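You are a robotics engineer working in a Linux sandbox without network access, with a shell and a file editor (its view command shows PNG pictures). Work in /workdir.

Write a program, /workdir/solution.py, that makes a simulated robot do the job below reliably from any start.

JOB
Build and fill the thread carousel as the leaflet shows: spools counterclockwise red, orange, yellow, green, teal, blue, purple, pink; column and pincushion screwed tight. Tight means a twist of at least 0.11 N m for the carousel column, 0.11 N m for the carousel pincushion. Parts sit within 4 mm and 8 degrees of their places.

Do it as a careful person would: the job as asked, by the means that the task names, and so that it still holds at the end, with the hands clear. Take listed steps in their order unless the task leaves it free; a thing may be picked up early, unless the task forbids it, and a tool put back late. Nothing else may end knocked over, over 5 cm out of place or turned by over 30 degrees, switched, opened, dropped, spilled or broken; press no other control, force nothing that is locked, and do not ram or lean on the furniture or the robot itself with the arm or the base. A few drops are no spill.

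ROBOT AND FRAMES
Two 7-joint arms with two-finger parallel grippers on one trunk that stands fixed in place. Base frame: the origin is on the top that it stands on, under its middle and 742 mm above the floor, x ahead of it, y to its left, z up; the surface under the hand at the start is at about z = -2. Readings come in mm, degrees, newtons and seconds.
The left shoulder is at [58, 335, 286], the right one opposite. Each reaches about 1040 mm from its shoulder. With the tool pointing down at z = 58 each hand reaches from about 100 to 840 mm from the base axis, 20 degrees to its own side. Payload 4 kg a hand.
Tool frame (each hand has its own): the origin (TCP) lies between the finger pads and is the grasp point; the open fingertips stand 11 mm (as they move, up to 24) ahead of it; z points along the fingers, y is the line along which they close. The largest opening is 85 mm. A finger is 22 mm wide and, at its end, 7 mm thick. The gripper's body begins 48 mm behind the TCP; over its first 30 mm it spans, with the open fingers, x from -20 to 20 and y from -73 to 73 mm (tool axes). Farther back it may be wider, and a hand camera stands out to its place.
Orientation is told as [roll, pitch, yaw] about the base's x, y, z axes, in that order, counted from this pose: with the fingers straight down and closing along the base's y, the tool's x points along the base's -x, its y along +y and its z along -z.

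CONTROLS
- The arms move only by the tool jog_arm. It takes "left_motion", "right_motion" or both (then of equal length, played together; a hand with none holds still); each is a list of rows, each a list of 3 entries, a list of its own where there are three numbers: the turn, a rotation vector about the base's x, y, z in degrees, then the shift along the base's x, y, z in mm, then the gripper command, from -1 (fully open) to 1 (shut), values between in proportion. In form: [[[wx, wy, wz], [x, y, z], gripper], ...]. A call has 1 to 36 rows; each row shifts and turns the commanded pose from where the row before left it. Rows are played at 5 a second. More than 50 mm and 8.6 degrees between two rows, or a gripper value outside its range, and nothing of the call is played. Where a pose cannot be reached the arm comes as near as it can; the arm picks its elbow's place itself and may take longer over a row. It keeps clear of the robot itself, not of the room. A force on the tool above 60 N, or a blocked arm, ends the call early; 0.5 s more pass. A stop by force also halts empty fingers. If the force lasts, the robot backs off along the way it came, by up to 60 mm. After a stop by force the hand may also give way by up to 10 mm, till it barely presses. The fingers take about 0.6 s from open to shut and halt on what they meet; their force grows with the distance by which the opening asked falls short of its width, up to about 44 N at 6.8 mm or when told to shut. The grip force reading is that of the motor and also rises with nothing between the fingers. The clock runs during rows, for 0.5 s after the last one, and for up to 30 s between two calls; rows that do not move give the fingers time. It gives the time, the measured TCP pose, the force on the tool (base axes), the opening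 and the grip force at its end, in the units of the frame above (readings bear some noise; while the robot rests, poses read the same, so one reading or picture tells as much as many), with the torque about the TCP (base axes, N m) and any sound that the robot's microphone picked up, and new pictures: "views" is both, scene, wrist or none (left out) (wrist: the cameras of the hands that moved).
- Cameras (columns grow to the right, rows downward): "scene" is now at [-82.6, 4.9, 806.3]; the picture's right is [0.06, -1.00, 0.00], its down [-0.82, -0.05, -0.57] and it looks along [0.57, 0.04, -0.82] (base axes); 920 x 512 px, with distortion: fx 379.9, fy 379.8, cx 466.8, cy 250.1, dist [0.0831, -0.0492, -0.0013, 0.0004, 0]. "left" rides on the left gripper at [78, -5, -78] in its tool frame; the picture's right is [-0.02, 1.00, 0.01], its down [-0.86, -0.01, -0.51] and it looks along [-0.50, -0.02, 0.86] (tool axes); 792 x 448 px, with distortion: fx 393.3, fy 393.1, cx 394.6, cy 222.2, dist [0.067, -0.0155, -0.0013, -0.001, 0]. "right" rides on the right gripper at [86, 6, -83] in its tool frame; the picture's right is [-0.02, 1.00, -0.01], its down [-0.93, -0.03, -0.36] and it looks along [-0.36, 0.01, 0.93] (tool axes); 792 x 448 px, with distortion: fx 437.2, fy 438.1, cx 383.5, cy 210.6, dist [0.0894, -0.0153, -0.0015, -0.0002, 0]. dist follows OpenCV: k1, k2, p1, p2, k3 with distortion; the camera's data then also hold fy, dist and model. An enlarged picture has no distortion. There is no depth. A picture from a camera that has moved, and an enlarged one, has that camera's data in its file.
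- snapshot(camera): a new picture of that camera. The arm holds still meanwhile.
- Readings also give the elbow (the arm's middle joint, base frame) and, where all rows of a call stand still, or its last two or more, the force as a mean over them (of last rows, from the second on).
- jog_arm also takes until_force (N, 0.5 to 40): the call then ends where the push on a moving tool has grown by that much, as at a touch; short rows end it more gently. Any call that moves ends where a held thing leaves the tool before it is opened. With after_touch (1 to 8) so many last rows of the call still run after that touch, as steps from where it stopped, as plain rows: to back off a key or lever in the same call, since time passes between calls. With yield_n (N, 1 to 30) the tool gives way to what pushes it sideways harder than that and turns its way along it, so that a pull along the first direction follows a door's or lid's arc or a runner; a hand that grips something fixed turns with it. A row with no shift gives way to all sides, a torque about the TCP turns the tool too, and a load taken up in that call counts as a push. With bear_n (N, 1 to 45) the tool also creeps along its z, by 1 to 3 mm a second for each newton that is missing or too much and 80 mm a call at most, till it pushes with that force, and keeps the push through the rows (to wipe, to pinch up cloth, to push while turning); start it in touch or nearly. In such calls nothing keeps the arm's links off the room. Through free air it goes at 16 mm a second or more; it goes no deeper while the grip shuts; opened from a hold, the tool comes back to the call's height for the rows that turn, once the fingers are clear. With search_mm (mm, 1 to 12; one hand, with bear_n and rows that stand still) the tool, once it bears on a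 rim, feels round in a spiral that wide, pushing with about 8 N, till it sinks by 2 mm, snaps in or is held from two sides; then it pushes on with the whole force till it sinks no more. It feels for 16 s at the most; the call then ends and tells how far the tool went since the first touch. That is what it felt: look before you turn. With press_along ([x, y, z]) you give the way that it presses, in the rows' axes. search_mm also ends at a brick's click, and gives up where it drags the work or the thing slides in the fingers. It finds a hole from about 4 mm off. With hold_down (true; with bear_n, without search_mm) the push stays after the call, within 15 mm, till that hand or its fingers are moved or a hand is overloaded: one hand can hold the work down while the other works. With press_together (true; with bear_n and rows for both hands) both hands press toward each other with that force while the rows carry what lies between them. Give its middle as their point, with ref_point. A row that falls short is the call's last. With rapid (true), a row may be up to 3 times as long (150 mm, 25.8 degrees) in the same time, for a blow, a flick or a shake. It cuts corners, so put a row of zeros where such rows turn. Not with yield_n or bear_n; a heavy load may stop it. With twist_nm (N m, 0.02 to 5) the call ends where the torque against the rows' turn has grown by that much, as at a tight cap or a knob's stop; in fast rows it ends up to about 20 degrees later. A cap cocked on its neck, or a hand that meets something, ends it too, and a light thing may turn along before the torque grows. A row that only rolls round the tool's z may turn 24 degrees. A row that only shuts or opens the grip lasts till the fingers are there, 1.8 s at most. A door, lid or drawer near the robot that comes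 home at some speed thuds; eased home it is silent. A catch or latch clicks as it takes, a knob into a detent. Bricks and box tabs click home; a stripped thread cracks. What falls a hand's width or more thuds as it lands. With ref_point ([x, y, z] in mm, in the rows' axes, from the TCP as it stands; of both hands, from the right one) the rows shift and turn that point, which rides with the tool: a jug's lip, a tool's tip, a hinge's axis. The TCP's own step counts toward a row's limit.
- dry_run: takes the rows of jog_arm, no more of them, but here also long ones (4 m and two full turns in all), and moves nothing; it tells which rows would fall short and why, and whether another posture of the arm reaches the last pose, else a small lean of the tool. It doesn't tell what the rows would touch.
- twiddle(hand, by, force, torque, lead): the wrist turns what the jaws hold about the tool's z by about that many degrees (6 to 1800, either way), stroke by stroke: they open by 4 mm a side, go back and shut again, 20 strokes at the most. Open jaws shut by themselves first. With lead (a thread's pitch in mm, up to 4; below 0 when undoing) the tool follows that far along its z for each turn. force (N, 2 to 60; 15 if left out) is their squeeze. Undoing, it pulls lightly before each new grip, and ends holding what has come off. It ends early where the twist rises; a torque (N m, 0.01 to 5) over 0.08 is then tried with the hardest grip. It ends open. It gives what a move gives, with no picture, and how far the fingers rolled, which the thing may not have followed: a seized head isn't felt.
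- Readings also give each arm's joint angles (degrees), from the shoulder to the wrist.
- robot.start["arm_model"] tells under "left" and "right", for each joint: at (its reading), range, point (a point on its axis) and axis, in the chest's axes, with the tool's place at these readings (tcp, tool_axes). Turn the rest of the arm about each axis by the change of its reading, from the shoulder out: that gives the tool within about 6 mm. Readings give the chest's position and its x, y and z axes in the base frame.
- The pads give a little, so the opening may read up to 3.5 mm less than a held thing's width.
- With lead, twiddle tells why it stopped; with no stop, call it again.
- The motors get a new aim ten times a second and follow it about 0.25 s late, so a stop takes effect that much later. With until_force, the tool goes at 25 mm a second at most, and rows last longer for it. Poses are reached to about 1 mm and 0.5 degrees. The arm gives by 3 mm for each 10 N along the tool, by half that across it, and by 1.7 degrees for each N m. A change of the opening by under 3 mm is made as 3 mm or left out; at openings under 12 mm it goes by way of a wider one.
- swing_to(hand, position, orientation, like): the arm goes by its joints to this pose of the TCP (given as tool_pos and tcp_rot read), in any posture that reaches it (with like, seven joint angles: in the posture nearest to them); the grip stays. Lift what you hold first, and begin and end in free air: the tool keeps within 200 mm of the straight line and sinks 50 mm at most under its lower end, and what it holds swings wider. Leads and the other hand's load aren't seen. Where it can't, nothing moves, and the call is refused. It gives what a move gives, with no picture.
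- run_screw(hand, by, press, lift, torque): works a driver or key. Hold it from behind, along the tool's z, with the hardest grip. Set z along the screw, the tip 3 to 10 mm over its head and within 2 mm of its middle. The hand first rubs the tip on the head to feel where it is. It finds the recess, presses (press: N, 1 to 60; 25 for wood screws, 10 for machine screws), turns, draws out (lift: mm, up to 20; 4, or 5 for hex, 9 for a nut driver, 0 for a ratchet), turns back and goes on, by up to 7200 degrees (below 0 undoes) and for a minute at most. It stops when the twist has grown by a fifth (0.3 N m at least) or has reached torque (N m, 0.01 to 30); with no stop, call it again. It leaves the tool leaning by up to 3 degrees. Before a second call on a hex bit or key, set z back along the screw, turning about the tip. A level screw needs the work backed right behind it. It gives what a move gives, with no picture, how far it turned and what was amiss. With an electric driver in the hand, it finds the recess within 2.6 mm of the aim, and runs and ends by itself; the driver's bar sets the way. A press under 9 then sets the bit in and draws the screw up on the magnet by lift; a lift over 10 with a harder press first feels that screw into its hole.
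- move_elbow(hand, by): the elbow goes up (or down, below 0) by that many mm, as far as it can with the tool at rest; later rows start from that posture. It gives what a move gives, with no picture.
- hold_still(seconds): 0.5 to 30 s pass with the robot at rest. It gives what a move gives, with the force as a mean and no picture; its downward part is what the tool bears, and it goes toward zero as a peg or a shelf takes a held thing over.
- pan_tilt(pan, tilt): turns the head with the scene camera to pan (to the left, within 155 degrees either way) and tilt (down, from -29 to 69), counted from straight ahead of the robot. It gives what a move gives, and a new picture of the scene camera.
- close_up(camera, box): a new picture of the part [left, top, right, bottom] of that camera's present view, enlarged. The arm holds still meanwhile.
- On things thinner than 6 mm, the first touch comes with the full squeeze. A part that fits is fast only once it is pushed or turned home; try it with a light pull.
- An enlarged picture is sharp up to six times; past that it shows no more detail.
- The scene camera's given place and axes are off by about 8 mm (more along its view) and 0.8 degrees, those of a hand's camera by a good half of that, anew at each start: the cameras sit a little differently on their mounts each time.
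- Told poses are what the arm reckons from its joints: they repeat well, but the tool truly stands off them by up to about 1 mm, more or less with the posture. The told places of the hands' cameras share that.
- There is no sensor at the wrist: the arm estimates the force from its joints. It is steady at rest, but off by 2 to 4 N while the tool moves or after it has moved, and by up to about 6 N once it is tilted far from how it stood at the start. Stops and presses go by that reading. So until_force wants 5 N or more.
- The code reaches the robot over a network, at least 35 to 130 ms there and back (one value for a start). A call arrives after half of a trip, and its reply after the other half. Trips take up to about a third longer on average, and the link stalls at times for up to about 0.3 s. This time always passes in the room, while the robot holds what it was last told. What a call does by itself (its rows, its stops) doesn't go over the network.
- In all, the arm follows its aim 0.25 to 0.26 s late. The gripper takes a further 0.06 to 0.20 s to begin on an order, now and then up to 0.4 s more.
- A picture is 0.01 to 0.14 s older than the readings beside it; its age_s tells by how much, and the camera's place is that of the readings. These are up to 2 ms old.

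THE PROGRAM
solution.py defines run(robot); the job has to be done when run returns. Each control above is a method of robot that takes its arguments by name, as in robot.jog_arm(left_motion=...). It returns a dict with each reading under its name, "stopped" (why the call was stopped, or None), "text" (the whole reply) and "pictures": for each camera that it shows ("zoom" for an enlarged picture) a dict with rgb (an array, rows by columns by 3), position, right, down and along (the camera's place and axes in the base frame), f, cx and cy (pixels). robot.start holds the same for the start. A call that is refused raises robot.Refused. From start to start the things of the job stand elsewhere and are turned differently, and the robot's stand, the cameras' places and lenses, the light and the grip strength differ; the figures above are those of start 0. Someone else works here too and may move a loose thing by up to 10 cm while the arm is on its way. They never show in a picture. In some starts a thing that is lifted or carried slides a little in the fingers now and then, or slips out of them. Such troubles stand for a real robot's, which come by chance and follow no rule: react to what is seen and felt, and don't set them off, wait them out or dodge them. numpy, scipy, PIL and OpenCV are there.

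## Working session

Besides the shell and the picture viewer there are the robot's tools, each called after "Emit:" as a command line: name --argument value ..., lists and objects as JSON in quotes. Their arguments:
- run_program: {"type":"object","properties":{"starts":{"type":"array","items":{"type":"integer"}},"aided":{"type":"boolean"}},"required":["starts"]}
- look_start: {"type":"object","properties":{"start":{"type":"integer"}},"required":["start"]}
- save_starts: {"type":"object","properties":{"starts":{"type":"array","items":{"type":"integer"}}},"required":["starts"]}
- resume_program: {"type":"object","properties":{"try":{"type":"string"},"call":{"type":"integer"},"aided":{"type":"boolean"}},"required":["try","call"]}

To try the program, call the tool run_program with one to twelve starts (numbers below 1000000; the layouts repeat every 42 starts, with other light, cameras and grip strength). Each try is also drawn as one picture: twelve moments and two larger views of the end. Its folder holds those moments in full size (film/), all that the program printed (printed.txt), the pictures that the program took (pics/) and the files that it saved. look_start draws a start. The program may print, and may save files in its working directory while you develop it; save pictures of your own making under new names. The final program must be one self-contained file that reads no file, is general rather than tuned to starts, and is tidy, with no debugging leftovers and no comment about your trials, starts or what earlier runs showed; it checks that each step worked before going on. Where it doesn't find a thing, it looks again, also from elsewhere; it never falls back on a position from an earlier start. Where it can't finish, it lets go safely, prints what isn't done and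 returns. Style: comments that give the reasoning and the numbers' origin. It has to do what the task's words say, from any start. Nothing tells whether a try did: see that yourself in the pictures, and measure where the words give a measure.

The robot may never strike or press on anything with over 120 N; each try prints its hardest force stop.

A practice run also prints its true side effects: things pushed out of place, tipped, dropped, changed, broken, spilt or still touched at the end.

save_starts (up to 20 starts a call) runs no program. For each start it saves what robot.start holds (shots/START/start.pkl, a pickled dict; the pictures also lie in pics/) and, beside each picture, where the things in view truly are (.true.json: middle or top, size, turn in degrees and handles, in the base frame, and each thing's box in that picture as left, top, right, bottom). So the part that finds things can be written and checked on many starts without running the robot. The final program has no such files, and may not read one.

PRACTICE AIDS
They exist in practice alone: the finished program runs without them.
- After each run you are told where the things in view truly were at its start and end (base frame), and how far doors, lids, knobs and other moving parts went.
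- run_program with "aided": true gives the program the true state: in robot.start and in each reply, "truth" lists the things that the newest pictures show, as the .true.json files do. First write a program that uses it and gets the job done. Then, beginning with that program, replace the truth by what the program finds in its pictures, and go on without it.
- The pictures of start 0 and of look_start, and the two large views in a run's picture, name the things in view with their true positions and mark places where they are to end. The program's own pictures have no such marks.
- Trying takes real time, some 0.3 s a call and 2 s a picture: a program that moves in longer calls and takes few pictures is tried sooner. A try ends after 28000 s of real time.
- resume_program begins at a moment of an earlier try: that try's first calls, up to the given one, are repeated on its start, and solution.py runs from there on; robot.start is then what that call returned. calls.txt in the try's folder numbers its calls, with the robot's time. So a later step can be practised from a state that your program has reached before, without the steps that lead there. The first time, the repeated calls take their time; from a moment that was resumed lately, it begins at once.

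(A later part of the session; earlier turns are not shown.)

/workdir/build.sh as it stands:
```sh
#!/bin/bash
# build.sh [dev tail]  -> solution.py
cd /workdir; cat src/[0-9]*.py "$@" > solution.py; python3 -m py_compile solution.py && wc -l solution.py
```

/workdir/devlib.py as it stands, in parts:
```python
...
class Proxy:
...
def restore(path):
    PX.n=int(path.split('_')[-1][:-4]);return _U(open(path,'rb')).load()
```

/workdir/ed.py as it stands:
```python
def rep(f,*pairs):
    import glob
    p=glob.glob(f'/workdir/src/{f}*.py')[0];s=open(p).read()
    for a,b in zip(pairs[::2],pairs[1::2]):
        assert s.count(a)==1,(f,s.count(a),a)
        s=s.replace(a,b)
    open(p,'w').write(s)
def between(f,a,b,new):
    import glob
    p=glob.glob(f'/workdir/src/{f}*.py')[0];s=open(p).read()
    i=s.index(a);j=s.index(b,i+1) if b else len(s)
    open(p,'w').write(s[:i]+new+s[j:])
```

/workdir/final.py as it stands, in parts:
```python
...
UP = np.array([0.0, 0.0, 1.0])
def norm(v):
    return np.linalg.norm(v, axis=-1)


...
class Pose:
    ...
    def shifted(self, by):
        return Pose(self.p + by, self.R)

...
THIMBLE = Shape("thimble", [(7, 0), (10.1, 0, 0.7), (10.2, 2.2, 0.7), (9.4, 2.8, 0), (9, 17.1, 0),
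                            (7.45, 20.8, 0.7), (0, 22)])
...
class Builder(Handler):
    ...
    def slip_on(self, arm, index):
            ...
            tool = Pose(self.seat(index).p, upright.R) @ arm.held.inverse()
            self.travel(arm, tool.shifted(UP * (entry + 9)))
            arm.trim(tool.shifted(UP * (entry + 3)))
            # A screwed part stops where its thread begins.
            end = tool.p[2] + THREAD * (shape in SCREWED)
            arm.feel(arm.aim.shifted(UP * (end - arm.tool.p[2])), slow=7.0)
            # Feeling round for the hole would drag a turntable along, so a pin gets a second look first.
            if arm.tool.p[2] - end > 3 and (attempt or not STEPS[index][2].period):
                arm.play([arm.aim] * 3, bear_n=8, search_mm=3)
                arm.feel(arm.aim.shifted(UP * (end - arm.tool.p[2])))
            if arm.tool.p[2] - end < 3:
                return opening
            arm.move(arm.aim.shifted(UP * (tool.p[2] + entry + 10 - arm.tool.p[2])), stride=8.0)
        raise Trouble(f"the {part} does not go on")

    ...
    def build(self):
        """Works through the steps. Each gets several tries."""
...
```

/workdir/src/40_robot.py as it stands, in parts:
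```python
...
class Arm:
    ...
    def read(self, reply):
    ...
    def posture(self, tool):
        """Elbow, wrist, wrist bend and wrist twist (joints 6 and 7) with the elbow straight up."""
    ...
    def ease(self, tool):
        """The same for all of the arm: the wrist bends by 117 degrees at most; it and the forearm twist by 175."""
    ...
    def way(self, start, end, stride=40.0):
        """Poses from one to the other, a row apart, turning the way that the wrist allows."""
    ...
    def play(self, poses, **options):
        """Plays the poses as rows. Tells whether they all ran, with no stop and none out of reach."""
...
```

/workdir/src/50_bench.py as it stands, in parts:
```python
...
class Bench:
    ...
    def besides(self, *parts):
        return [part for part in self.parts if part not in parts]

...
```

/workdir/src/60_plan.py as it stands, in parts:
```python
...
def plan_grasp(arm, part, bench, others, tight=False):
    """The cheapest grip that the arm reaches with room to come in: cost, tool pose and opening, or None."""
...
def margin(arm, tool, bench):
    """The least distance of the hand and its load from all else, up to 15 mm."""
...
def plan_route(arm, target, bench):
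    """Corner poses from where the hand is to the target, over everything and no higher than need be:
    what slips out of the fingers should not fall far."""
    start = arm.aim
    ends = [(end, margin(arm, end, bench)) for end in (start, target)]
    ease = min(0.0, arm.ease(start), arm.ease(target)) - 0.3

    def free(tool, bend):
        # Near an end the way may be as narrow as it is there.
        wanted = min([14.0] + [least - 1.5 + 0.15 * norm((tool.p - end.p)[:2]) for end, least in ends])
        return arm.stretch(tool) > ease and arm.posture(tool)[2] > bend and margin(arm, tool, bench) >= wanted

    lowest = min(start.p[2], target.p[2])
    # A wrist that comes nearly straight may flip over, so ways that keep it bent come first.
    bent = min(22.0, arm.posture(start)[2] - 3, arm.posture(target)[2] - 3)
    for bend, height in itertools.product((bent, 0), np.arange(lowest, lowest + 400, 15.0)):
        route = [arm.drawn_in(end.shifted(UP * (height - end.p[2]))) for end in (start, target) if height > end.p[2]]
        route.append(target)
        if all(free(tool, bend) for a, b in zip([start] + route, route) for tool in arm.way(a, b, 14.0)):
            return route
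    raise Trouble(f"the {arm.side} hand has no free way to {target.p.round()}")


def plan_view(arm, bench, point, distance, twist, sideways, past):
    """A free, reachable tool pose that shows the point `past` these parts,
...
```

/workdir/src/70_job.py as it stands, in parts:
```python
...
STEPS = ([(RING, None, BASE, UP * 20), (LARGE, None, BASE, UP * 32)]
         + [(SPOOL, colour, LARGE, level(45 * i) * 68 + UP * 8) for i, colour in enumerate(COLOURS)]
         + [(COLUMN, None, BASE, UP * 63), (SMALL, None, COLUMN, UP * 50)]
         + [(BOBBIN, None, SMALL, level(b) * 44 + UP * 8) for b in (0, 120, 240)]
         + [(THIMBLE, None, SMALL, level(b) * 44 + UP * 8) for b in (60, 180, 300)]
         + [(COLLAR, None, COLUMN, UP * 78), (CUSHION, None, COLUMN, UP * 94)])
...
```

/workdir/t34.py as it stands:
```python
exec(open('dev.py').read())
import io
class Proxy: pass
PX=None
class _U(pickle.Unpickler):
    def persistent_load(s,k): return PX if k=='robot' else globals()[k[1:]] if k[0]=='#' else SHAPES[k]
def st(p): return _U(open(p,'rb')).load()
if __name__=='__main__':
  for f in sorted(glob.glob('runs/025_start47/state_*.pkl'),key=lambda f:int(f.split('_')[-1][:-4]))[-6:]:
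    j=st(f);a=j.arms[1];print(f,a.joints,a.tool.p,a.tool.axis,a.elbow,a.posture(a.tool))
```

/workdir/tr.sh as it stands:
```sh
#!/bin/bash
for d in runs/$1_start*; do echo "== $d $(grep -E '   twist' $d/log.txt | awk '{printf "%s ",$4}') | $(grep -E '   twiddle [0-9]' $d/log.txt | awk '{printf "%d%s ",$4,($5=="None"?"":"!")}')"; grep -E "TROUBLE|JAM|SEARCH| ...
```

```bash
cd /workdir; ./tr.sh 034 | cut -c1-200; sed -n '/checkpoint 17/,$p' runs/034_start196/log.txt | head -70 | cut -c1-220
```

```text
== runs/034_start154 0.21 0.20 0.17 0.73  | 940 682! 2! 950 476! 
[78 220s] TROUBLE the bearing ring is not where it was
[388 798s] SEARCH column [-1.1 -1.6  6.5]
[435 1023s] SEARCH small turntable [-0.4 -1.  -0.7]
== runs/034_start196 0.20 0.26 0.19  | 930 721! 0! 
[137 334s] TROUBLE the red spool slipped
[556 1241s] TROUBLE the thimble slipped
[557 1244s] PARK [ 81.1  40.6 -17.2  96.7  44.7  64.2  42.6]
[592 1328s] TROUBLE the right hand has no free way to [ 48. 158.  98.]
[625 1410s] TROUBLE the right hand has no free way to [ 48. 158.  98.]
[657 1489s] TROUBLE the right hand has no free way to [ 48. 158.  98.]
[691 1572s] TROUBLE the right hand has no free way to [ 48. 158.  98.]
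[724 1653s] TROUBLE the right hand has no free way to [ 48. 158.  98.]
[756 1733s] TROUBLE the right hand has no free way to [ 48. 158.  98.]
[789 1815s] TROUBLE the right hand has no free way to [ 48. 158.  98.]
== runs/034_start28 0.32 0.82  | 930 682! 940 476! 
[107 280s] TROUBLE the large turntable is not where it was
== runs/034_start59 0.30 0.22 0.60  | 850 692! 890 541! 
[84 202s] SEARCH bearing ring [-3.  -3.5  0.1]
[86 206s] LAG [ -0.6 -10.  -46.8] [31.7 62.   0.6 46.4 -0.9 71.8 -3.4]
[87 207s] LAG [ -0.8  -9.9 -47.1] [-1.1  0.6 -1.9]
[87 207s] TROUBLE the right hand did not get to [629.  32. 121.]
[89 215s] LAG [ -1.3  -5.2 -28.1] [-15.8  12.   14.5  99.9  -3.3  68.3  31.1]
[90 216s] LAG [ -1.2  -5.1 -28.2] [-0.8  0.2 -0.4]
[90 216s] PARK [-15.8  12.   14.5  99.9  -3.3  68.3  31. ]
== runs/034_start60 0.32 0.62  | 940 682! 940 476! 
== runs/034_start70 0.26 0.31 0.85  | 930 682! 940 476! 
[77 225s] TROUBLE the bearing ring is not where it was
[531 1185s] checkpoint 17
[535 1195s] inspect thimble 0.58 moved [ 0.  -0.4  0. ] tilt 90
[538 1202s] pick thimble right cost 30.9 open 33 score 0.40 moved [ 0.1 -0.1  0.1]
[540 1206s]    grip 19.0 at [-0.6 -0.2  0.3] F [0.  1.  0.2]
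[542 1208s]    gauge 0.48 foot [ 8.3 -0.2 22.2] change [-3.3 -0.3  3.5] lean [-1.  88.2]
[542 1208s] put down thimble at [246.6 100.2  16.7] tilt 90 tool [ 0. -0. -1.]
[544 1218s]    at [-0.1  0.  -0.6] F [0.  0.9 0.6] joints [ 77.2  42.   13.2 102.1 -12.   37.3 -72.1]
[550 1230s] inspect thimble 0.62 moved [ 4.  -0.5 -1. ] tilt 90
[553 1236s] pick thimble right cost 19.6 open 33 score 0.66 moved [-0.4  0.2  0.1]
[555 1240s]    grip 19.0 at [-0.4  0.2  0.3] F [0.1 0.8 1.1]
[556 1241s]    ! jog_arm stopped in row 5 (right hand): the held thing left the tool; the commanded pose is now the measured one
[556 1241s] TROUBLE the thimble slipped
[556 1241s] checkpoint trouble
[557 1244s] PARK [ 81.1  40.6 -17.2  96.7  44.7  64.2  42.6]
[559 1253s] SWING [ 400.1 -500.2  299.9] [-26.1  10.8   0.8  95.7  -0.1  73.5  26.9]
[560 1253s]    sight small turntable 0.51 pins 0.52 shift [ 0.3  0.3 -0.2] spin 0.3 tilt 0.1
[589 1310s]    sight small turntable 0.53 pins 0.48 shift [-0.4 -0.2 -0. ] spin -0.3 tilt 0.1
[589 1310s] survey 3 / 3 14 thimble [ 49. 175.   6.] t88 e0.8 margin 0
[589 1310s] checkpoint 17
[592 1328s] TROUBLE the right hand has no free way to [ 48. 158.  98.]
[592 1328s] checkpoint trouble
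[595 1339s]    sight small turntable 0.51 pins 0.52 shift [ 0.4  0.1 -0. ] spin 0.3 tilt 0.1
[623 1395s]    sight small turntable 0.52 pins 0.47 shift [-0.8 -0.   0.1] spin -0.3 tilt 0.2
[623 1395s] survey 3 / 3 14 thimble [ 49. 175.   6.] t89 e0.8 margin 0
[623 1395s] checkpoint 17
[625 1410s] TROUBLE the right hand has no free way to [ 48. 158.  98.]
[625 1410s] checkpoint trouble
[628 1421s]    sight small turntable 0.52 pins 0.52 shift [ 0.8 -0.  -0.1] spin 0.3 tilt 0.1
[655 1475s]    sight small turntable 0.49 pins 0.44 shift [-0.4 -0.4 -0.1] spin -0.2 tilt 0.1
[655 1475s] survey 3 / 3 14 thimble [ 49. 175.   6.] t89 e0.9 margin 0
[655 1475s] checkpoint 17
[657 1489s] TROUBLE the right hand has no free way to [ 48. 158.  98.]
[657 1489s] checkpoint trouble
[660 1503s] SWING [ 400.1 -499.9  300.2] [-26.2  10.9   0.4  95.6   0.2  73.7  26.6]
[661 1503s]    sight small turntable 0.51 pins 0.51 shift [0.5 0.3 0.1] spin 0.2 tilt 0.1
[688 1557s]    sight small turntable 0.52 pins 0.46 shift [-0.6 -0.2  0.2] spin -0.3 tilt 0.1
[688 1557s] survey 3 / 3 14 thimble [ 49. 175.   6.] t88 e0.8 margin 0
[688 1557s] checkpoint 17
[691 1572s] TROUBLE the right hand has no free way to [ 48. 158.  98.]
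[691 1572s] checkpoint trouble
[694 1583s]    sight small turntable 0.51 pins 0.52 shift [ 0.5  0.2 -0.2] spin 0.3 tilt 0.1
[722 1639s]    sight small turntable 0.50 pins 0.45 shift [-0.8  0.   0.3] spin -0.3 tilt 0.2
[722 1639s] survey 3 / 3 14 thimble [ 49. 174.   6.] t89 e0.9 margin 0
[722 1639s] checkpoint 17
[724 1653s] TROUBLE the right hand has no free way to [ 48. 158.  98.]
[724 1653s] checkpoint trouble
[727 1664s]    sight small turntable 0.51 pins 0.51 shift [ 0.9 -0.  -0.3] spin 0.2 tilt 0.1
[754 1718s]    sight small turntable 0.52 pins 0.46 shift [-0.6 -0.1 -0.1] spin -0.3 tilt 0.1
[754 1718s] survey 3 / 3 14 thimble [ 49. 175.   6.] t90 e0.9 margin 0
[754 1718s] checkpoint 17
[756 1733s] TROUBLE the right hand has no free way to [ 48. 158.  98.]
[756 1733s] checkpoint trouble
[759 1744s]    sight small turntable 0.52 pins 0.52 shift [0.6 0.1 0.1] spin 0.2 tilt 0.1
[787 1800s]    sight small turntable 0.50 pins 0.44 shift [-0.6 -0.2  0.3] spin -0.2 tilt 0.1
[787 1800s] survey 3 / 3 14 thimble [ 49. 175.   6.] t89 e0.9 margin 0
[787 1800s] checkpoint 17
[789 1815s] TROUBLE the right hand has no free way to [ 48. 158.  98.]
[789 1815s] checkpoint trouble
[791 1826s] END 17 of 20
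```

```bash
cd /workdir && sed -n '/checkpoint 0/,/checkpoint 2/p' runs/034_start59/log.txt | cut -c1-230; sed -n '/checkpoint 10/,/checkpoint 12/p' runs/034_start154/log.txt | cut -c1-230; grep -h -B4 SEARCH runs/03[01]*/log.txt | cut -c1-200 | head -40
```

```text
[63 135s] checkpoint 0
[67 159s] inspect bearing ring 0.72 moved [-0.1 -0.1  0. ] tilt 0
[70 164s] pick bearing ring right cost 0.0 open 48 score 0.60 moved [ 0.  -0.1  0.4]
[72 168s]    grip 33.9 at [ 0.2 -0.5  0.4] F [-1.1 -0.5  0.7]
[75 173s]    sight base 0.69 pins 0.71 shift [ 0.  -0.   0.4] spin 0.0 tilt 0.1
[76 173s]    gauge 0.59 foot [-0.6  0.7 25.9] change [-0.3  1.2 -0.4] lean [-0.2  0.2]
[80 177s]    over [ 0.4 -0.5 58.3] F [-1.1  0.5 -0.8]
[81 180s]    ! jog_arm stopped in row 11 (right hand): the force on the tool changed by as much as was asked; the commanded pose now lies on the row's line, as far along as 
[82 182s]    ! jog_arm stopped in row 7 (right hand): the force on the tool changed by as much as was asked; the commanded pose now lies on the row's line, as far along as t
[82 182s]    down [ 0.5  0.2 41.1] F [-1.4  0.1 -0.3]
[83 202s]    ! jog_arm the right tool went since the first touch: [-3.3, -3.6, -0.3]
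[84 202s] SEARCH bearing ring [-3.  -3.5  0.1]
[86 206s] LAG [ -0.6 -10.  -46.8] [31.7 62.   0.6 46.4 -0.9 71.8 -3.4]
[87 207s] LAG [ -0.8  -9.9 -47.1] [-1.1  0.6 -1.9]
[87 207s] TROUBLE the right hand did not get to [629.  32. 121.]
[87 207s] checkpoint trouble
[89 215s] LAG [ -1.3  -5.2 -28.1] [-15.8  12.   14.5  99.9  -3.3  68.3  31.1]
[90 216s] LAG [ -1.2  -5.1 -28.2] [-0.8  0.2 -0.4]
[90 216s] PARK [-15.8  12.   14.5  99.9  -3.3  68.3  31. ]
[92 219s] SWING [ 399.9 -500.1  300.4] [-26.2  10.8   0.7  95.8  -0.1  73.5  26.7]
[93 219s]    sight base 0.70 pins 0.74 shift [-3.  -2.5 -0.5] spin 0.0 tilt 0.2
[95 224s]    sight base 0.64 pins 0.64 shift [-0.2 -0.   0.1] spin 0.0 tilt 0.1
[95 224s]    seated 0.65 off [ 0.4 -0.4  0.6] tilt 0.5
[97 226s]    sight base 0.63 pins 0.64 shift [-0.4 -0.   0.1] spin -0.0 tilt 0.0
[97 226s]    seated 0.65 off [ 0.3 -0.4  0.6] tilt 0.6
[97 226s] checkpoint 1
[100 236s] inspect large turntable 0.53 moved [-0.2  0.3  0.5] tilt 0
[104 246s]    sight base 0.65 pins 0.71 shift [ 0.4 -0.2  0.1] spin 0.0 tilt 0.1
[107 252s] pick large turntable right cost 0.4 open 50 score 0.56 moved [ 0.3 -0.2  0. ]
[109 257s]    grip 35.1 at [0.1 0.5 0.5] F [-1.4 -0.7  0.9]
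[112 263s]    gauge 0.50 foot [-0.3  0.4 35.5] change [ 0.   0.1 -0.2] lean [ 0.  -0.1]
[116 267s]    over [ 0.2 -0.  45.8] F [-0.2  0.1 -2.2]
[117 271s]    down [0.3 0.5 1.5] F [-0.8 -1.1  3.1]
[120 274s]    seated 0.51 off [0.1 0.5 1.2] tilt 0.3
[120 274s] checkpoint 2
[369 762s] checkpoint 10
[371 769s] inspect column 0.56 moved [ 0.7  1.  -0.3] tilt 0
[374 772s] pick column right cost 1.0 open 40 score 0.46 moved [-0.4 -0.3 -0. ]
[376 778s]    grip 25.6 at [0.3 0.2 0.2] F [0.5 0.8 0.2]
[379 785s]    sight large turntable 0.51 pins 0.52 shift [ 0.3  0.3 -0.2] spin 0.0 tilt 0.2
[380 785s]    gauge 0.41 foot [-0.7  0.1 61.4] change [-0.3  0.2  0.2] lean [ 0.2 -0. ]
[384 789s]    over [ 0.3  0.6 14.9] F [ 0.3  0.6 -1.1]
[385 791s]    ! jog_arm stopped in row 8 (right hand): the force on the tool changed by as much as was asked; the commanded pose now lies on the row's line, as far along as t
[386 792s]    down [ 0.4  1.2 10. ] F [-1.  -0.3  9.2]
[387 797s]    ! jog_arm the right tool went since the first touch: [-1.6, -3.0, -7.1] stopped in row 3 (right hand): it sank and bears again, or is held from two sides; the commanded pose is now the measured one
[388 798s] SEARCH column [-1.1 -1.6  6.5]
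[388 798s] checkpoint screw
[389 860s]    twiddle 940.0 None at [396.7 -55.2 134.9] j7 -175.7
[390 925s]    ! twiddle stopped: the twist at the wrist rose to the torque asked for
[390 925s]    twiddle 682.0 the twist at the wrist rose to the torque asked for at [396.6 -55.9 133.8] j7 -128.0
[392 930s]    wrist 18.4 -6.9
[396 935s]    twist 0.21
[400 940s]    twist 0.20
[404 945s]    twist 0.17
[405 955s]    ! twiddle stopped: the twist at the wrist rose to the torque asked for
[405 955s]    twiddle 2.0 the twist at the wrist rose to the torque asked for at [397.5 -55.3 133.6] j7 -10.6
[407 957s]    wrist -7.5 -7.9
[410 961s]    sight large turntable 0.53 pins 0.53 shift [-0.4 -0.1 -0.5] spin -0.1 tilt 0.2
[410 961s]    seated 0.44 off [-0.2 -0.5 -0.4] tilt 0.2
[410 961s] checkpoint 11
[414 970s] inspect small turntable 0.47 moved [ 0.  -0.1  0.5] tilt 0
[418 984s]    sight large turntable 0.52 pins 0.54 shift [ 0.1 -0.1  0.5] spin 0.0 tilt 0.1
[421 989s] pick small turntable right cost 1.8 open 50 score 0.52 moved [ 0.4 -0.1  0.4]
[423 993s]    grip 34.4 at [ 0.2 -0.2  0.3] F [0.9 0.4 0.7]
[426 1001s]    gauge 0.45 foot [-0.5  0.2 35.9] change [-0.5  0.4  0.4] lean [-0.2 -0.1]
[430 1004s]    over [ 0.3 -0.  58.8] F [ 0.6  1.  -0.6]
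[431 1007s]    ! jog_arm stopped in row 10 (right hand): the force on the tool changed by as much as was asked; the commanded pose now lies on the row's line, as far along as 
[432 1009s]    ! jog_arm stopped in row 8 (right hand): the force on the tool changed by as much as was asked; the commanded pose now lies on the row's line, as far along as t
[433 1011s]    ! jog_arm stopped in row 5 (right hand): the force on the tool changed by as much as was asked; the commanded pose now lies on the row's line, as far along as t
[433 1011s]    down [-0.  -0.4 34.4] F [-0.3  0.2 -1.1]
[434 1022s]    ! jog_arm the right tool went since the first touch: [-0.1, -0.9, 0.1] stopped in row 3 (right hand): it sank and bears again, or is held from two sides; the commanded pose is now the measured one
[435 1023s] SEARCH small turntable [-0.4 -1.  -0.7]
[438 1026s]    seated 0.44 off [ 0.2 -0.3 -1. ] tilt 0.1
[438 1026s] checkpoint 12
[272 477s]    gauge 0.49 foot [-0.1  0.4 62.8] change [0.3 0.5 1.5] lean [-0.1  0.7]
[276 481s]    over [ 1.1  0.4 15.3] F [-0.8  0.6  1.8]
[277 483s]    down [0.7 0.1 9.7] F [-1.9 -0.5  6.3]
[278 485s]    ! jog_arm the right tool went since the first touch: [-0.9, -1.2, -6.0] stopped in row 3 (right hand): it sank and bears again, or is held from two sides; the commanded pose is now the m
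[279 487s] SEARCH column [-0.  -1.   4.2]
```

```bash
cd /workdir && cat > t62.py <<'E'
exec(open('t34.py').read().split("if __name__")[0])
def log(*a,**k): print(*a)
j=st('runs/034_start196/state_592.pkl');b=j.bench;a=j.arms[1]
p=[p for p in b.loose if p.shape is THIMBLE][0]
print(a.aim.p,p.middle,p.pose.axis)
for arm in j.arms:
    g=plan_grasp(arm,p,b,b.besides(p))
    print(arm.side,g and (g[0],g[1].p,g[1].axis,arm.ease(g[1])))
g=plan_grasp(a,p,b,b.besides(p))
def terms(arm,tool):
    e,w,bend,tw=arm.posture(tool);links=np.linspace([arm.shoulder,e],[e,w],15).reshape(-1,1,3)
    return np.array([norm(w-arm.shoulder),norm(arm.other_arm-w[:2]).min(),norm(links-arm.hurdles).min(),bend,tw,margin(arm,tool,b)]).round()
for side in (-1,1):
    t=plan_view(a,b,p.middle,170+p.shape.reach,30*side,.3*side,b.built);print(side,t.p,t.axis,terms(a,t))
for h in (110,200,300):
    route=[e.shifted(UP*(h-e.p[2])) for e in (a.aim,t) if h>e.p[2]]+[t]
    print(h)
    for s,e in zip([a.aim]+route,route):
        for q in a.way(s,e,40)[::2]: print('   ',q.p,terms(a,q))
E
OMP_NUM_THREADS=1 timeout 200 python3 t62.py
```

```text
[ 58.78 155.64  96.97] [ 48.82 174.64   6.13] [-0.47 -0.88  0.03]
left (np.float64(37.81615572710261), array([ 58.24, 170.2 ,  23.19]), array([-0.58,  0.28, -0.77]), np.float64(1.6087603646252489))
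right (np.float64(37.41278516008692), array([ 51.86, 173.6 ,  24.1 ]), array([-0.17,  0.06, -0.98]), np.float64(0.8647586293660637))
-1 [ 58.96 155.6   97.02] [-0.28  0.23 -0.93] [441. 265. 146.  33.  13.  15.]
1 [ 47.75 157.8   98.  ] [ 0.  0. -1.] [508. 177.  72.  48.  65.  15.]
110
    [ 58.78 155.64 110.  ] [444. 265. 146.  35.  11.  15.]
    [ 58.42 155.71 110.  ] [446. 262. 144.  35.  12.  15.]
    [ 57.62 155.87 110.  ] [450. 255. 138.  36.  15.  15.]
    [ 56.57 156.07 110.  ] [456. 246. 131.  36.  19.  15.]
    [ 55.23 156.34 110.  ] [463. 234. 121.  38.  25.  15.]
    [ 53.67 156.64 110.  ] [473. 221. 111.  40.  32.  11.]
    [ 52.06 156.96 110.  ] [483. 208.  99.  42.  40.  15.]
    [ 50.59 157.25 110.  ] [492. 197.  89.  44.  48.  15.]
    [ 49.39 157.48 110.  ] [500. 188.  82.  47.  55.  15.]
    [ 48.48 157.66 110.  ] [506. 182.  76.  48.  60.  15.]
    [ 47.75 157.8  110.  ] [511. 177.  72.  50.  65.  15.]
    [ 47.75 157.8   98.  ] [508. 177.  72.  48.  65.  15.]
200
    [ 58.78 155.64 116.17] [445. 265. 146.  36.  10.  15.]
    [ 58.78 155.64 180.8 ] [467. 265. 146.  45.   1.  15.]
    [ 58.42 155.71 200.  ] [477. 262. 143.  48.   1.  15.]
    [ 57.62 155.87 200.  ] [481. 255. 138.  49.   5.  15.]
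    [ 56.57 156.07 200.  ] [487. 246. 131.  50.  11.  15.]
    [ 55.23 156.34 200.  ] [495. 234. 121.  52.  18.  15.]
    [ 53.67 156.64 200.  ] [505. 221. 110.  54.  27.  11.]
    [ 52.06 156.96 200.  ] [514. 208.  99.  56.  37.  15.]
    [ 50.59 157.25 200.  ] [524. 197.  90.  58.  46.  15.]
    [ 49.39 157.48 200.  ] [531. 188.  82.  61.  54.  15.]
    [ 48.48 157.66 200.  ] [537. 182.  76.  62.  60.  15.]
    [ 47.75 157.8  200.  ] [541. 177.  71.  64.  65.  15.]
    [ 47.75 157.8  180.99] [534. 177.  73.  61.  65.  15.]
    [ 47.75 157.8  117.01] [513. 177.  71.  51.  65.  15.]
300
    [ 58.78 155.64 113.21] [445. 265. 146.  35.  10.  15.]
    [ 58.78 155.64 163.97] [461. 265. 146.  43.   3.  15.]
    [ 58.78 155.64 233.  ] [490. 265. 146.  53.  -4.  15.]
    [ 58.78 155.64 283.76] [516. 265. 146.  61.  -8.  15.]
    [ 58.42 155.71 300.  ] [527. 262. 143.  64.  -7.  15.]
    [ 57.62 155.87 300.  ] [532. 255. 138.  65.  -2.  15.]
    [ 56.57 156.07 300.  ] [538. 246. 130.  66.   5.  15.]
    [ 55.23 156.34 300.  ] [546. 234. 121.  68.  13.  15.]
    [ 53.67 156.64 300.  ] [555. 221. 110.  70.  24.  11.]
    [ 52.06 156.96 300.  ] [565. 208.  99.  73.  34.  15.]
    [ 50.59 157.25 300.  ] [573. 197.  90.  75.  45.  15.]
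    [ 49.39 157.48 300.  ] [580. 188.  82.  77.  53.  15.]
    [ 48.48 157.66 300.  ] [586. 182.  76.  79.  60.  15.]
    [ 47.75 157.8  300.  ] [590. 177.  71.  80.  65.  15.]
    [ 47.75 157.8  283.84] [581. 177.  71.  77.  65.  15.]
    [ 47.75 157.8  233.34] [556. 177.  72.  69.  65.  15.]
    [ 47.75 157.8  164.66] [528. 177.  72.  58.  65.  15.]
    [ 47.75 157.8  114.16] [512. 177.  71.  50.  65.  15.]<string>:7: DeprecationWarning: Pickle, copy, and deepcopy support will be removed from itertools in Python 3.14.
```

```bash
cd /workdir && python3 - <<'E'
from ed import *
rep('60','''    def free(tool, bend):
        # Near an end the way may be as narrow as it is there.
        wanted = min([14.0] + [''','''    def free(tool, bend, spare):
        # Near an end the way may be as narrow as it is there.
        wanted = min([spare] + [''',
'''    # A wrist that comes nearly straight may flip over, so ways that keep it bent come first.
''','''    # A wrist that comes nearly straight may flip over, so ways that keep it bent come first, and narrow ones last.
''',
'''    for bend, height in itertools.product((bent, 0), np.arange(lowest, lowest + 400, 15.0)):
''','''    for limits, height in itertools.product([(bent, 14), (0, 14), (0, 3)], np.arange(lowest, lowest + 400, 15.0)):
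''',
'''if all(free(tool, bend) for''','''if all(free(tool, *limits) for''',
'''            return route
    raise Trouble''','''            return route
    arm.barred.append(target)
    raise Trouble''')
rep('80','''                arm.play([arm.aim] * 3, bear_n=8, search_mm=3)
''','''                arm.play([arm.aim] * 3, bear_n=8, search_mm=3)
                arm.aim = arm.tool
''')
E
ls tail_*; cat tail_res*.py 2>/dev/null | head -30
```

```text
tail_drop.py
tail_final.py
tail_full.py
tail_grip.py
tail_probe.py
tail_sv.py
tail_x.py
```

```bash
cd /workdir && cat > tail_res.py <<'E'
def run(robot):
    global PX
    cv2.setNumThreads(1)
    PX=Proxy(robot)
    job=restore('/workdir/runs/034_start196/state_589.pkl')
    try:
        job.build();log('END',job.steps_done,'of',len(STEPS),level=0)
    except BaseException: log(traceback.format_exc(),level=1);log(traceback.format_exc().split('\n')[-2],level=0)
E
./build.sh devlib.py tail_res.py
```

```text
2117 solution.py
```

Emit:
resume_program --try "034_start196" --call 589 --aided true

```text
start 196: the program ran to its end; ended at 1861 s after 207 calls; force stops 0; side effects: none; picture: runs/035_start196/film.png
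truly, at the start (base frame, mm): carousel base middle [398.0, -55.0, 44.0], turned 40.0 degrees; bearing ring middle [804.0, -187.0, 9.0], turned 13.0 degrees; large turntable middle [588.0, -242.0, 26.0], turned 137.0 degrees; carousel spool middle [336.0, 353.0, 28.0], turned -66.0 degrees; carousel spool middle [391.0, 114.0, 28.0], turned 115.0 degrees; carousel spool middle [307.0, 248.0, 28.0], turned 148.0 degrees; carousel spool middle [273.0, 65.0, 28.0], turned 61.0 degrees; carousel spool middle [388.0, 210.0, 28.0], turned -37.0 degrees; carousel spool middle [414.0, 294.0, 28.0], turned 3.0 degrees; carousel spool middle [460.0, 287.0, 11.0], turned -47.0 degrees; carousel spool middle [280.0, 186.0, 28.0], turned -67.0 degrees; small turntable middle [159.0, 205.0, 20.0], turned 82.0 degrees; carousel bobbin middle [617.0, -59.0, 12.0], turned -174.0 degrees; carousel thimble middle [484.0, 157.0, 17.0], turned -77.0 degrees; carousel bobbin middle [344.0, 82.0, 12.0], turned 162.0 degrees; carousel thimble middle [277.0, 142.0, 17.0], turned 48.0 degrees
truly, at the end (base frame, mm): carousel base middle [397.0, -56.0, 44.0], turned 33.0 degrees; bearing ring middle [397.0, -56.0, 32.0], turned 59.0 degrees; large turntable middle [397.0, -56.0, 58.0], turned 167.0 degrees; carousel spool middle [413.0, 10.0, 69.0], turned -125.0 degrees; carousel spool middle [361.0, 2.0, 69.0], turned 110.0 degrees; carousel spool middle [331.0, -40.0, 69.0], turned 120.0 degrees; carousel spool middle [339.0, -91.0, 69.0], turned 77.0 degrees; carousel spool middle [381.0, -121.0, 69.0], turned -89.0 degrees; carousel spool middle [433.0, -113.0, 69.0], turned -163.0 degrees; carousel spool middle [463.0, -71.0, 69.0], turned 138.0 degrees; carousel spool middle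 [454.0, -20.0, 69.0], turned -173.0 degrees; small turntable middle [397.0, -55.0, 133.0], turned 35.0 degrees; carousel bobbin middle [357.0, -37.0, 133.0], turned 170.0 degrees; carousel thimble middle [362.0, -81.0, 138.0], turned -84.0 degrees; carousel bobbin middle [433.0, -30.0, 133.0], turned 146.0 degrees; carousel thimble middle [393.0, -12.0, 138.0], turned 72.0 degrees
[796] END 20 of 20
```

```bash
cd /workdir; ./tr.sh 035 | cut -c1-200; head -32 runs/035_start196/log.txt | cut -c1-170; ./mkfinal.sh solution.py; cat src/10_geometry.py src/20_shapes.py
```

```text
== runs/035_start196 0.72  | 940 476! 
[614 1377s] TROUBLE the left hand did not get to [126. 191.  48.]
[589 0s] checkpoint 17
[594 1323s] inspect thimble 0.57 moved [-0.4 -1.1 -0.7] tilt 90
[597 1330s] pick thimble right cost 32.7 open 33 score 0.62 moved [-0.2  0.   0.3]
[599 1334s]    grip 19.0 at [-0.2  0.2  0.3] F [ 0.6  1.6 -0.5]
[601 1336s]    gauge 0.70 foot [-10.9   0.3  18.4] change [ 0.   0.6 -0.3] lean [  0.3 -89.6]
[601 1336s] put down thimble at [174.8 196.2  16.7] tilt 90 tool [ 0.  0. -1.]
[603 1345s]    at [-0.3  0.5  0.4] F [0.2 1.2 0. ] joints [ 65.6  50.9 -23.3  86.2  24.7  48.1  89.5]
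[612 1368s] inspect thimble 0.58 moved [-0.3  0.6 -1.1] tilt 90
[614 1377s]    ! jog_arm left hand out of reach, approached as far as the arm can: row 18 (row 18: joint 4 at its end (1 is at the shoulder); short by 3.0 mm and 3.0 degr
[614 1377s] TROUBLE the left hand did not get to [126. 191.  48.]
[614 1377s] checkpoint trouble
[617 1390s] SWING [400.2 500.4 300.1] [-26.6  10.9   0.4  95.6  -0.1  73.6  27.1]
[618 1390s]    sight small turntable 0.51 pins 0.52 shift [ 0.4  0.1 -0. ] spin 0.3 tilt 0.1
[647 1446s]    sight small turntable 0.51 pins 0.46 shift [-0.7 -0.4  0.2] spin -0.2 tilt 0.1
[647 1446s] survey 3 / 3 14 thimble [164. 196.  16.] t90 e0.8 margin 0
[647 1446s] checkpoint 17
[651 1463s] inspect thimble 0.60 moved [-0.1 -0.3 -0.3] tilt 90
[654 1471s] pick thimble right cost 31.8 open 33 score 0.39 moved [-0.3 -0.2  0.1]
[656 1475s]    grip 19.0 at [ 0.2 -0.2 -0.3] F [1.  0.  0.7]
[658 1476s]    gauge 0.51 foot [ 7.9  0.1 21. ] change [-3.1  0.3  3. ] lean [-0.9 88.2]
[658 1476s] put down thimble at [165.8 205.6  16.7] tilt 90 tool [ 0.  0. -1.]
[660 1488s]    at [ 0.2  0.2 -0.3] F [ 2.1  0.7 -0.5] joints [81.4 47.3  4.7 88.4 -5.2 42.9  6.5]
[664 1502s] SWING [ 400.  -500.3  300. ] [-26.2  10.7   0.7  95.9  -0.1  73.3  26.9]
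[669 1513s] inspect thimble 0.60 moved [ 1.8  4.2 -0.8] tilt 90
[672 1519s] pick thimble left cost 18.4 open 33 score 0.57 moved [ 0.1 -0.   0.1]
[674 1523s]    grip 19.0 at [ 0.2 -0.3  0. ] F [-0.9  0.  -1.1]
[676 1525s]    gauge 0.50 foot [-9.8 -0.1 26.7] change [-0.1 -0.2 -0.3] lean [ -0.1 -59.7]
[676 1525s] put down thimble at [164.3 205.8  16.7] tilt 90 tool [ 0.   0.5 -0.9]
[678 1530s]    at [-0.7  0.4 -0.2] F [ 2.7 -0.5  0.2] joints [ 66.9  39.7  -7.3 131.2  22.   40.8  -1.8]
[684 1540s] inspect thimble 0.59 moved [ 0.3  0.2 -0.7] tilt 90
[687 1547s] pick thimble left cost 18.4 open 33 score 0.58 moved [ 0.2 -0.1  0. ]
[689 1551s]    grip 19.0 at [ 0.6 -0.  -0.6] F [ 1.6  1.6 -0.4]
2029 solution.py
unused globals ['run']
unused attrs set()
name_colours unused {'row'}
outline unused {'eye'}

# ---------------------------------------------------------------- geometry

UP = np.array([0.0, 0.0, 1.0])


def norm(v):
    return np.linalg.norm(v, axis=-1)


def unit(v):
    v = np.asarray(v, float)
    return v / np.maximum(norm(v), 1e-12)[..., None]


def level(degrees):
    """The level direction with this bearing."""
    a = np.radians(degrees)
    return np.stack([np.cos(a), np.sin(a), np.zeros_like(a)], -1)


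def bearing(v):
    return np.degrees(np.arctan2(v[1], v[0]))


def wrap(degrees):
    return (degrees + 180.0) % 360.0 - 180.0


def turn(rotvec):
    """The rotation matrix of a rotation vector in degrees."""
    return cv2.Rodrigues(np.radians(np.asarray(rotvec, float)))[0]


def rotvec_of(matrix):
    return Rotation.from_matrix(matrix).as_rotvec(degrees=True)


def angle(a, b):
    return np.degrees(np.arccos(np.clip(unit(a) @ unit(b), -1.0, 1.0)))


def swing(a, b):
    """The rotation vector of the least turn that takes direction a to b."""
    axis = np.cross(a, b)
    if norm(axis) < 1e-9:
        axis = np.cross(a, [0.6, 0.8, 0.0])
    return unit(axis) * angle(a, b)


class Pose:
    """A frame: its origin p, and its axes as the columns of R."""

    def __init__(self, p=(0.0, 0.0, 0.0), R=np.eye(3)):
        self.p = np.array(p, float)
        self.R = R

    def __matmul__(self, other):
        R = self.R @ other.R
        # Squaring the axes up keeps rounding errors from growing along chains of poses.
        return Pose(self.out(other.p), 1.5 * R - 0.5 * R @ R.T @ R)

    def inverse(self):
        return Pose(-self.p @ self.R, self.R.T)

    def out(self, points):
        return np.asarray(points) @ self.R.T + self.p

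    def into(self, points):
        return (np.asarray(points) - self.p) @ self.R

    def shifted(self, by):
        return Pose(self.p + by, self.R)

    def turned(self, rotvec, about):
        R = turn(rotvec)
        return Pose(about + R @ (self.p - about), R @ self.R)

    def spun(self, degrees):
        return Pose(self.p, self.R @ turn(UP * degrees))

    @property
    def axis(self):
        return self.R[:, 2]

    @property
    def tilt(self):
        return angle(self.axis, UP)


# ---------------------------------------------------------------- the parts

class Shape:
    """A part made of turned bodies, in its own frame (z up its axis, 0 at its foot).

    A profile lists (radius, height) from the foot's inside, outwards, up and in again.
    A third number weighs how plainly that rim shows as a line (1 if left out).
    `pegs` are further bodies, each as (x, y, profile).
    """

    def __init__(self, name, profile, pegs=(), period=0, reversible=False):
        self.name, self.profile, self.pegs = name, profile, list(pegs)
        self.period, self.reversible = period, reversible
        rims, walls = [], []
        for x, y, points in [(0.0, 0.0, profile), *pegs]:
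            rz = np.array([p[:2] for p in points], float)
            normals = unit(np.diff(rz, axis=0)[:, ::-1] * [1, -1])
            below, above = np.vstack([normals[:1], normals]), np.vstack([normals, normals[-1:]])
            rims += [(x, y, *p[:2], (*p, 1.0)[2], *a, *b) for p, a, b in zip(points, below, above)]
            walls += [(x, y, *a, *b) for a, b in zip(rz, np.roll(rz, -1, 0))]
        self.rims, self.walls = np.array(rims), np.array(walls)
        self.radius, self.height = self.rims[:, 2].max(), self.rims[:, 3].max()
        self.middle = UP * self.height / 2
        self.reach = np.hypot(self.radius, self.height / 2)
        self.skin = self._skin(3.0 if self.radius < 30 else 5.0)
        self.line_length = 2.0 * self.outline(np.array([200.0, 0.0, 400.0]), 2.0)[2].sum()

    def carrying(self, loads):
        """This shape together with others, each given with the place of its foot."""
        bodies = [(x, y, [(r, height + z, *weight) for r, height, *weight in shape.profile])
                  for shape, (x, y, z) in loads]
        return Shape(self.name, self.profile, self.pegs + bodies, self.period)

    def _skin(self, step):
        """Points all over the surface, for clearances."""
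        points = []
        for x, y, r0, z0, r1, z1 in self.walls:
            count = int(np.ceil(np.hypot(r1 - r0, z1 - z0) / step))
            for share in np.arange(count) / max(count, 1):
                r, z = r0 + share * (r1 - r0), z0 + share * (z1 - z0)
                around = np.linspace(0, 360, int(2 * np.pi * r / step) + 3, endpoint=False)
                points.append(level(around) * r + [x, y, z])
        return np.vstack(points)

    def hides(self, points, eye):
        """Which of the points (own frame) this shape hides from the eye: rays against cones."""
        x, y, r0, z0, r1, z1 = self.walls.T
        ray = eye - points
        px, py, pz = points[:, :1] - x, points[:, 1:2] - y, points[:, 2:]
        dz = np.where(np.abs(ray[:, 2:]) < 1e-3, 1e-3, ray[:, 2:])
        # At the share s of a wall's length, the ray is at the wall's height for t = t0 + s t1.
        t0, t1 = (z0 - pz) / dz, (z1 - z0) / dz
        ax, ay, bx, by = px + t0 * ray[:, :1], py + t0 * ray[:, 1:2], t1 * ray[:, :1], t1 * ray[:, 1:2]
        a = bx * bx + by * by - (r1 - r0) ** 2
        b = ax * bx + ay * by - r0 * (r1 - r0)
        square = b * b - a * (ax * ax + ay * ay - r0 * r0)
        root, a = np.sqrt(np.maximum(square, 0)), np.where(np.abs(a) < 1e-9, 1e-9, a)
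        hidden = False
        for s in ((-b + root) / a, (-b - root) / a):
            t = t0 + s * t1
            hidden = hidden | (square > 0) & (s >= 0) & (s <= 1) & (t > 0) & (t < 1)
        return hidden.any(1)

    def outline(self, eye, step):
        """The lines seen from the eye (own frame), as points, tangents and weights."""
        rims = self.rims[self.rims[:, 2] > 0]
        counts = np.maximum(6, 2 * np.pi * rims[:, 2] / step).astype(int)
        x, y, r, z, weight, ar, az, br, bz = np.repeat(rims, counts, 0).T
        out = level(np.concatenate([np.arange(n) * 360.0 / n for n in counts]))
        points = [out * r[:, None] + np.c_[x, y, z]]
        tangents = [out[:, [1, 0, 2]] * [-1, 1, 0]]
        below, above = out * ar[:, None] + UP * az[:, None], out * br[:, None] + UP * bz[:, None]
        normals = [unit(below + above)]
        # Even a smooth rim shows where the surface turns away from the eye.
        fold = (below * (eye - points[0])).sum(1) * (above * (eye - points[0])).sum(1) < 0
        weights = [np.maximum(weight, 0.6 * fold)]
        # A wall shows as the two lines along which the sight grazes it.
        x, y, r0, z0, r1, z1 = self.walls[self.walls[:, 5] - self.walls[:, 3] > 1.5].T
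        slope = (r1 - r0) / (z1 - z0)
        cosine = (r0 + slope * (eye[2] - z0)) / (np.hypot(eye[0] - x, eye[1] - y) + 1e-9)
        counts = np.where(np.abs(cosine) < 0.9, np.round((z1 - z0) * norm(unit(eye)[:2]) / step), 0)
        i = np.repeat(np.arange(len(x)), counts.astype(int))
        rise = (np.arange(len(i)) - np.searchsorted(i, i) + 0.5) / counts[i] * (z1 - z0)[i]
        for side in (-1, 1):
            out = level(np.degrees(np.arctan2(eye[1] - y, eye[0] - x)[i] + side * np.arccos(cosine[i])))
            points.append(out * (r0[i] + slope[i] * rise)[:, None] + np.c_[x[i], y[i], z0[i] + rise])
            tangents.append(unit(out * slope[i, None] + UP))
            normals.append(out)
            weights.append(np.ones(len(i)))
        points, tangents, normals, weights = map(np.concatenate, (points, tangents, normals, weights))
        seen = weights > 0
        seen[seen] = ~self.hides((points + 0.05 * normals)[seen], eye)
        return points[seen], tangents[seen], weights[seen]

    def lowest(self, R):
        """The height of the lowest point over the origin, when turned by R."""
        x, y, r, z = self.rims[:, :4].T
        return np.min(np.c_[x, y, z] @ R[2] - r * np.hypot(R[2, 0], R[2, 1]))


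class Wire:
    """A thing known by its straight edges, given as chains of corners."""

    period = 360

    def __init__(self, name, *chains):
        self.name = name
        self.edges = np.array([pair for chain in chains for pair in zip(chain, chain[1:])], float)
        self.middle = self.edges.mean((0, 1))
        self.reach = norm(self.edges - self.middle).max()
        self.skin = self.outline(None, 3.0)[0]

    def outline(self, eye, step):
        lines = [np.linspace(a, b, int(norm(b - a) / step) + 2) for a, b in self.edges]
        tangents = np.concatenate([unit(np.gradient(line, axis=0)) for line in lines])
        return np.concatenate(lines), tangents, np.ones(len(tangents))


class Slab(Wire):
    """A level rectangle with a border. It hides what stands low behind it."""

    def __init__(self, name, half, border):
        signs = np.array([(1, 1), (-1, 1), (-1, -1), (1, -1), (1, 1)])
        super().__init__(name, *(np.c_[signs * (half - inset), np.zeros(5)] for inset in (0, border)))
        self.half, self.radius, self.height = half, self.reach, 0.0

    def hides(self, points, eye):
        crossing = points + (eye - points) * points[:, 2:] / (points[:, 2:] - eye[2])
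        return (points[:, 2] < -2) & (np.abs(crossing[:, :2]) < self.half).all(1)


def circle_of(profile, radius, bearings):
    return [(*(level(b) * radius)[:2], profile) for b in bearings]


def stud(top):
    """The end of a 10 mm spindle: 12 mm of M8 thread, both steps chamfered."""
    return [(5, top - 13, 0.5), (4, top - 12, 0.5), (3.9, top - 1.2, 0.5), (3, top), (0, top)]
```

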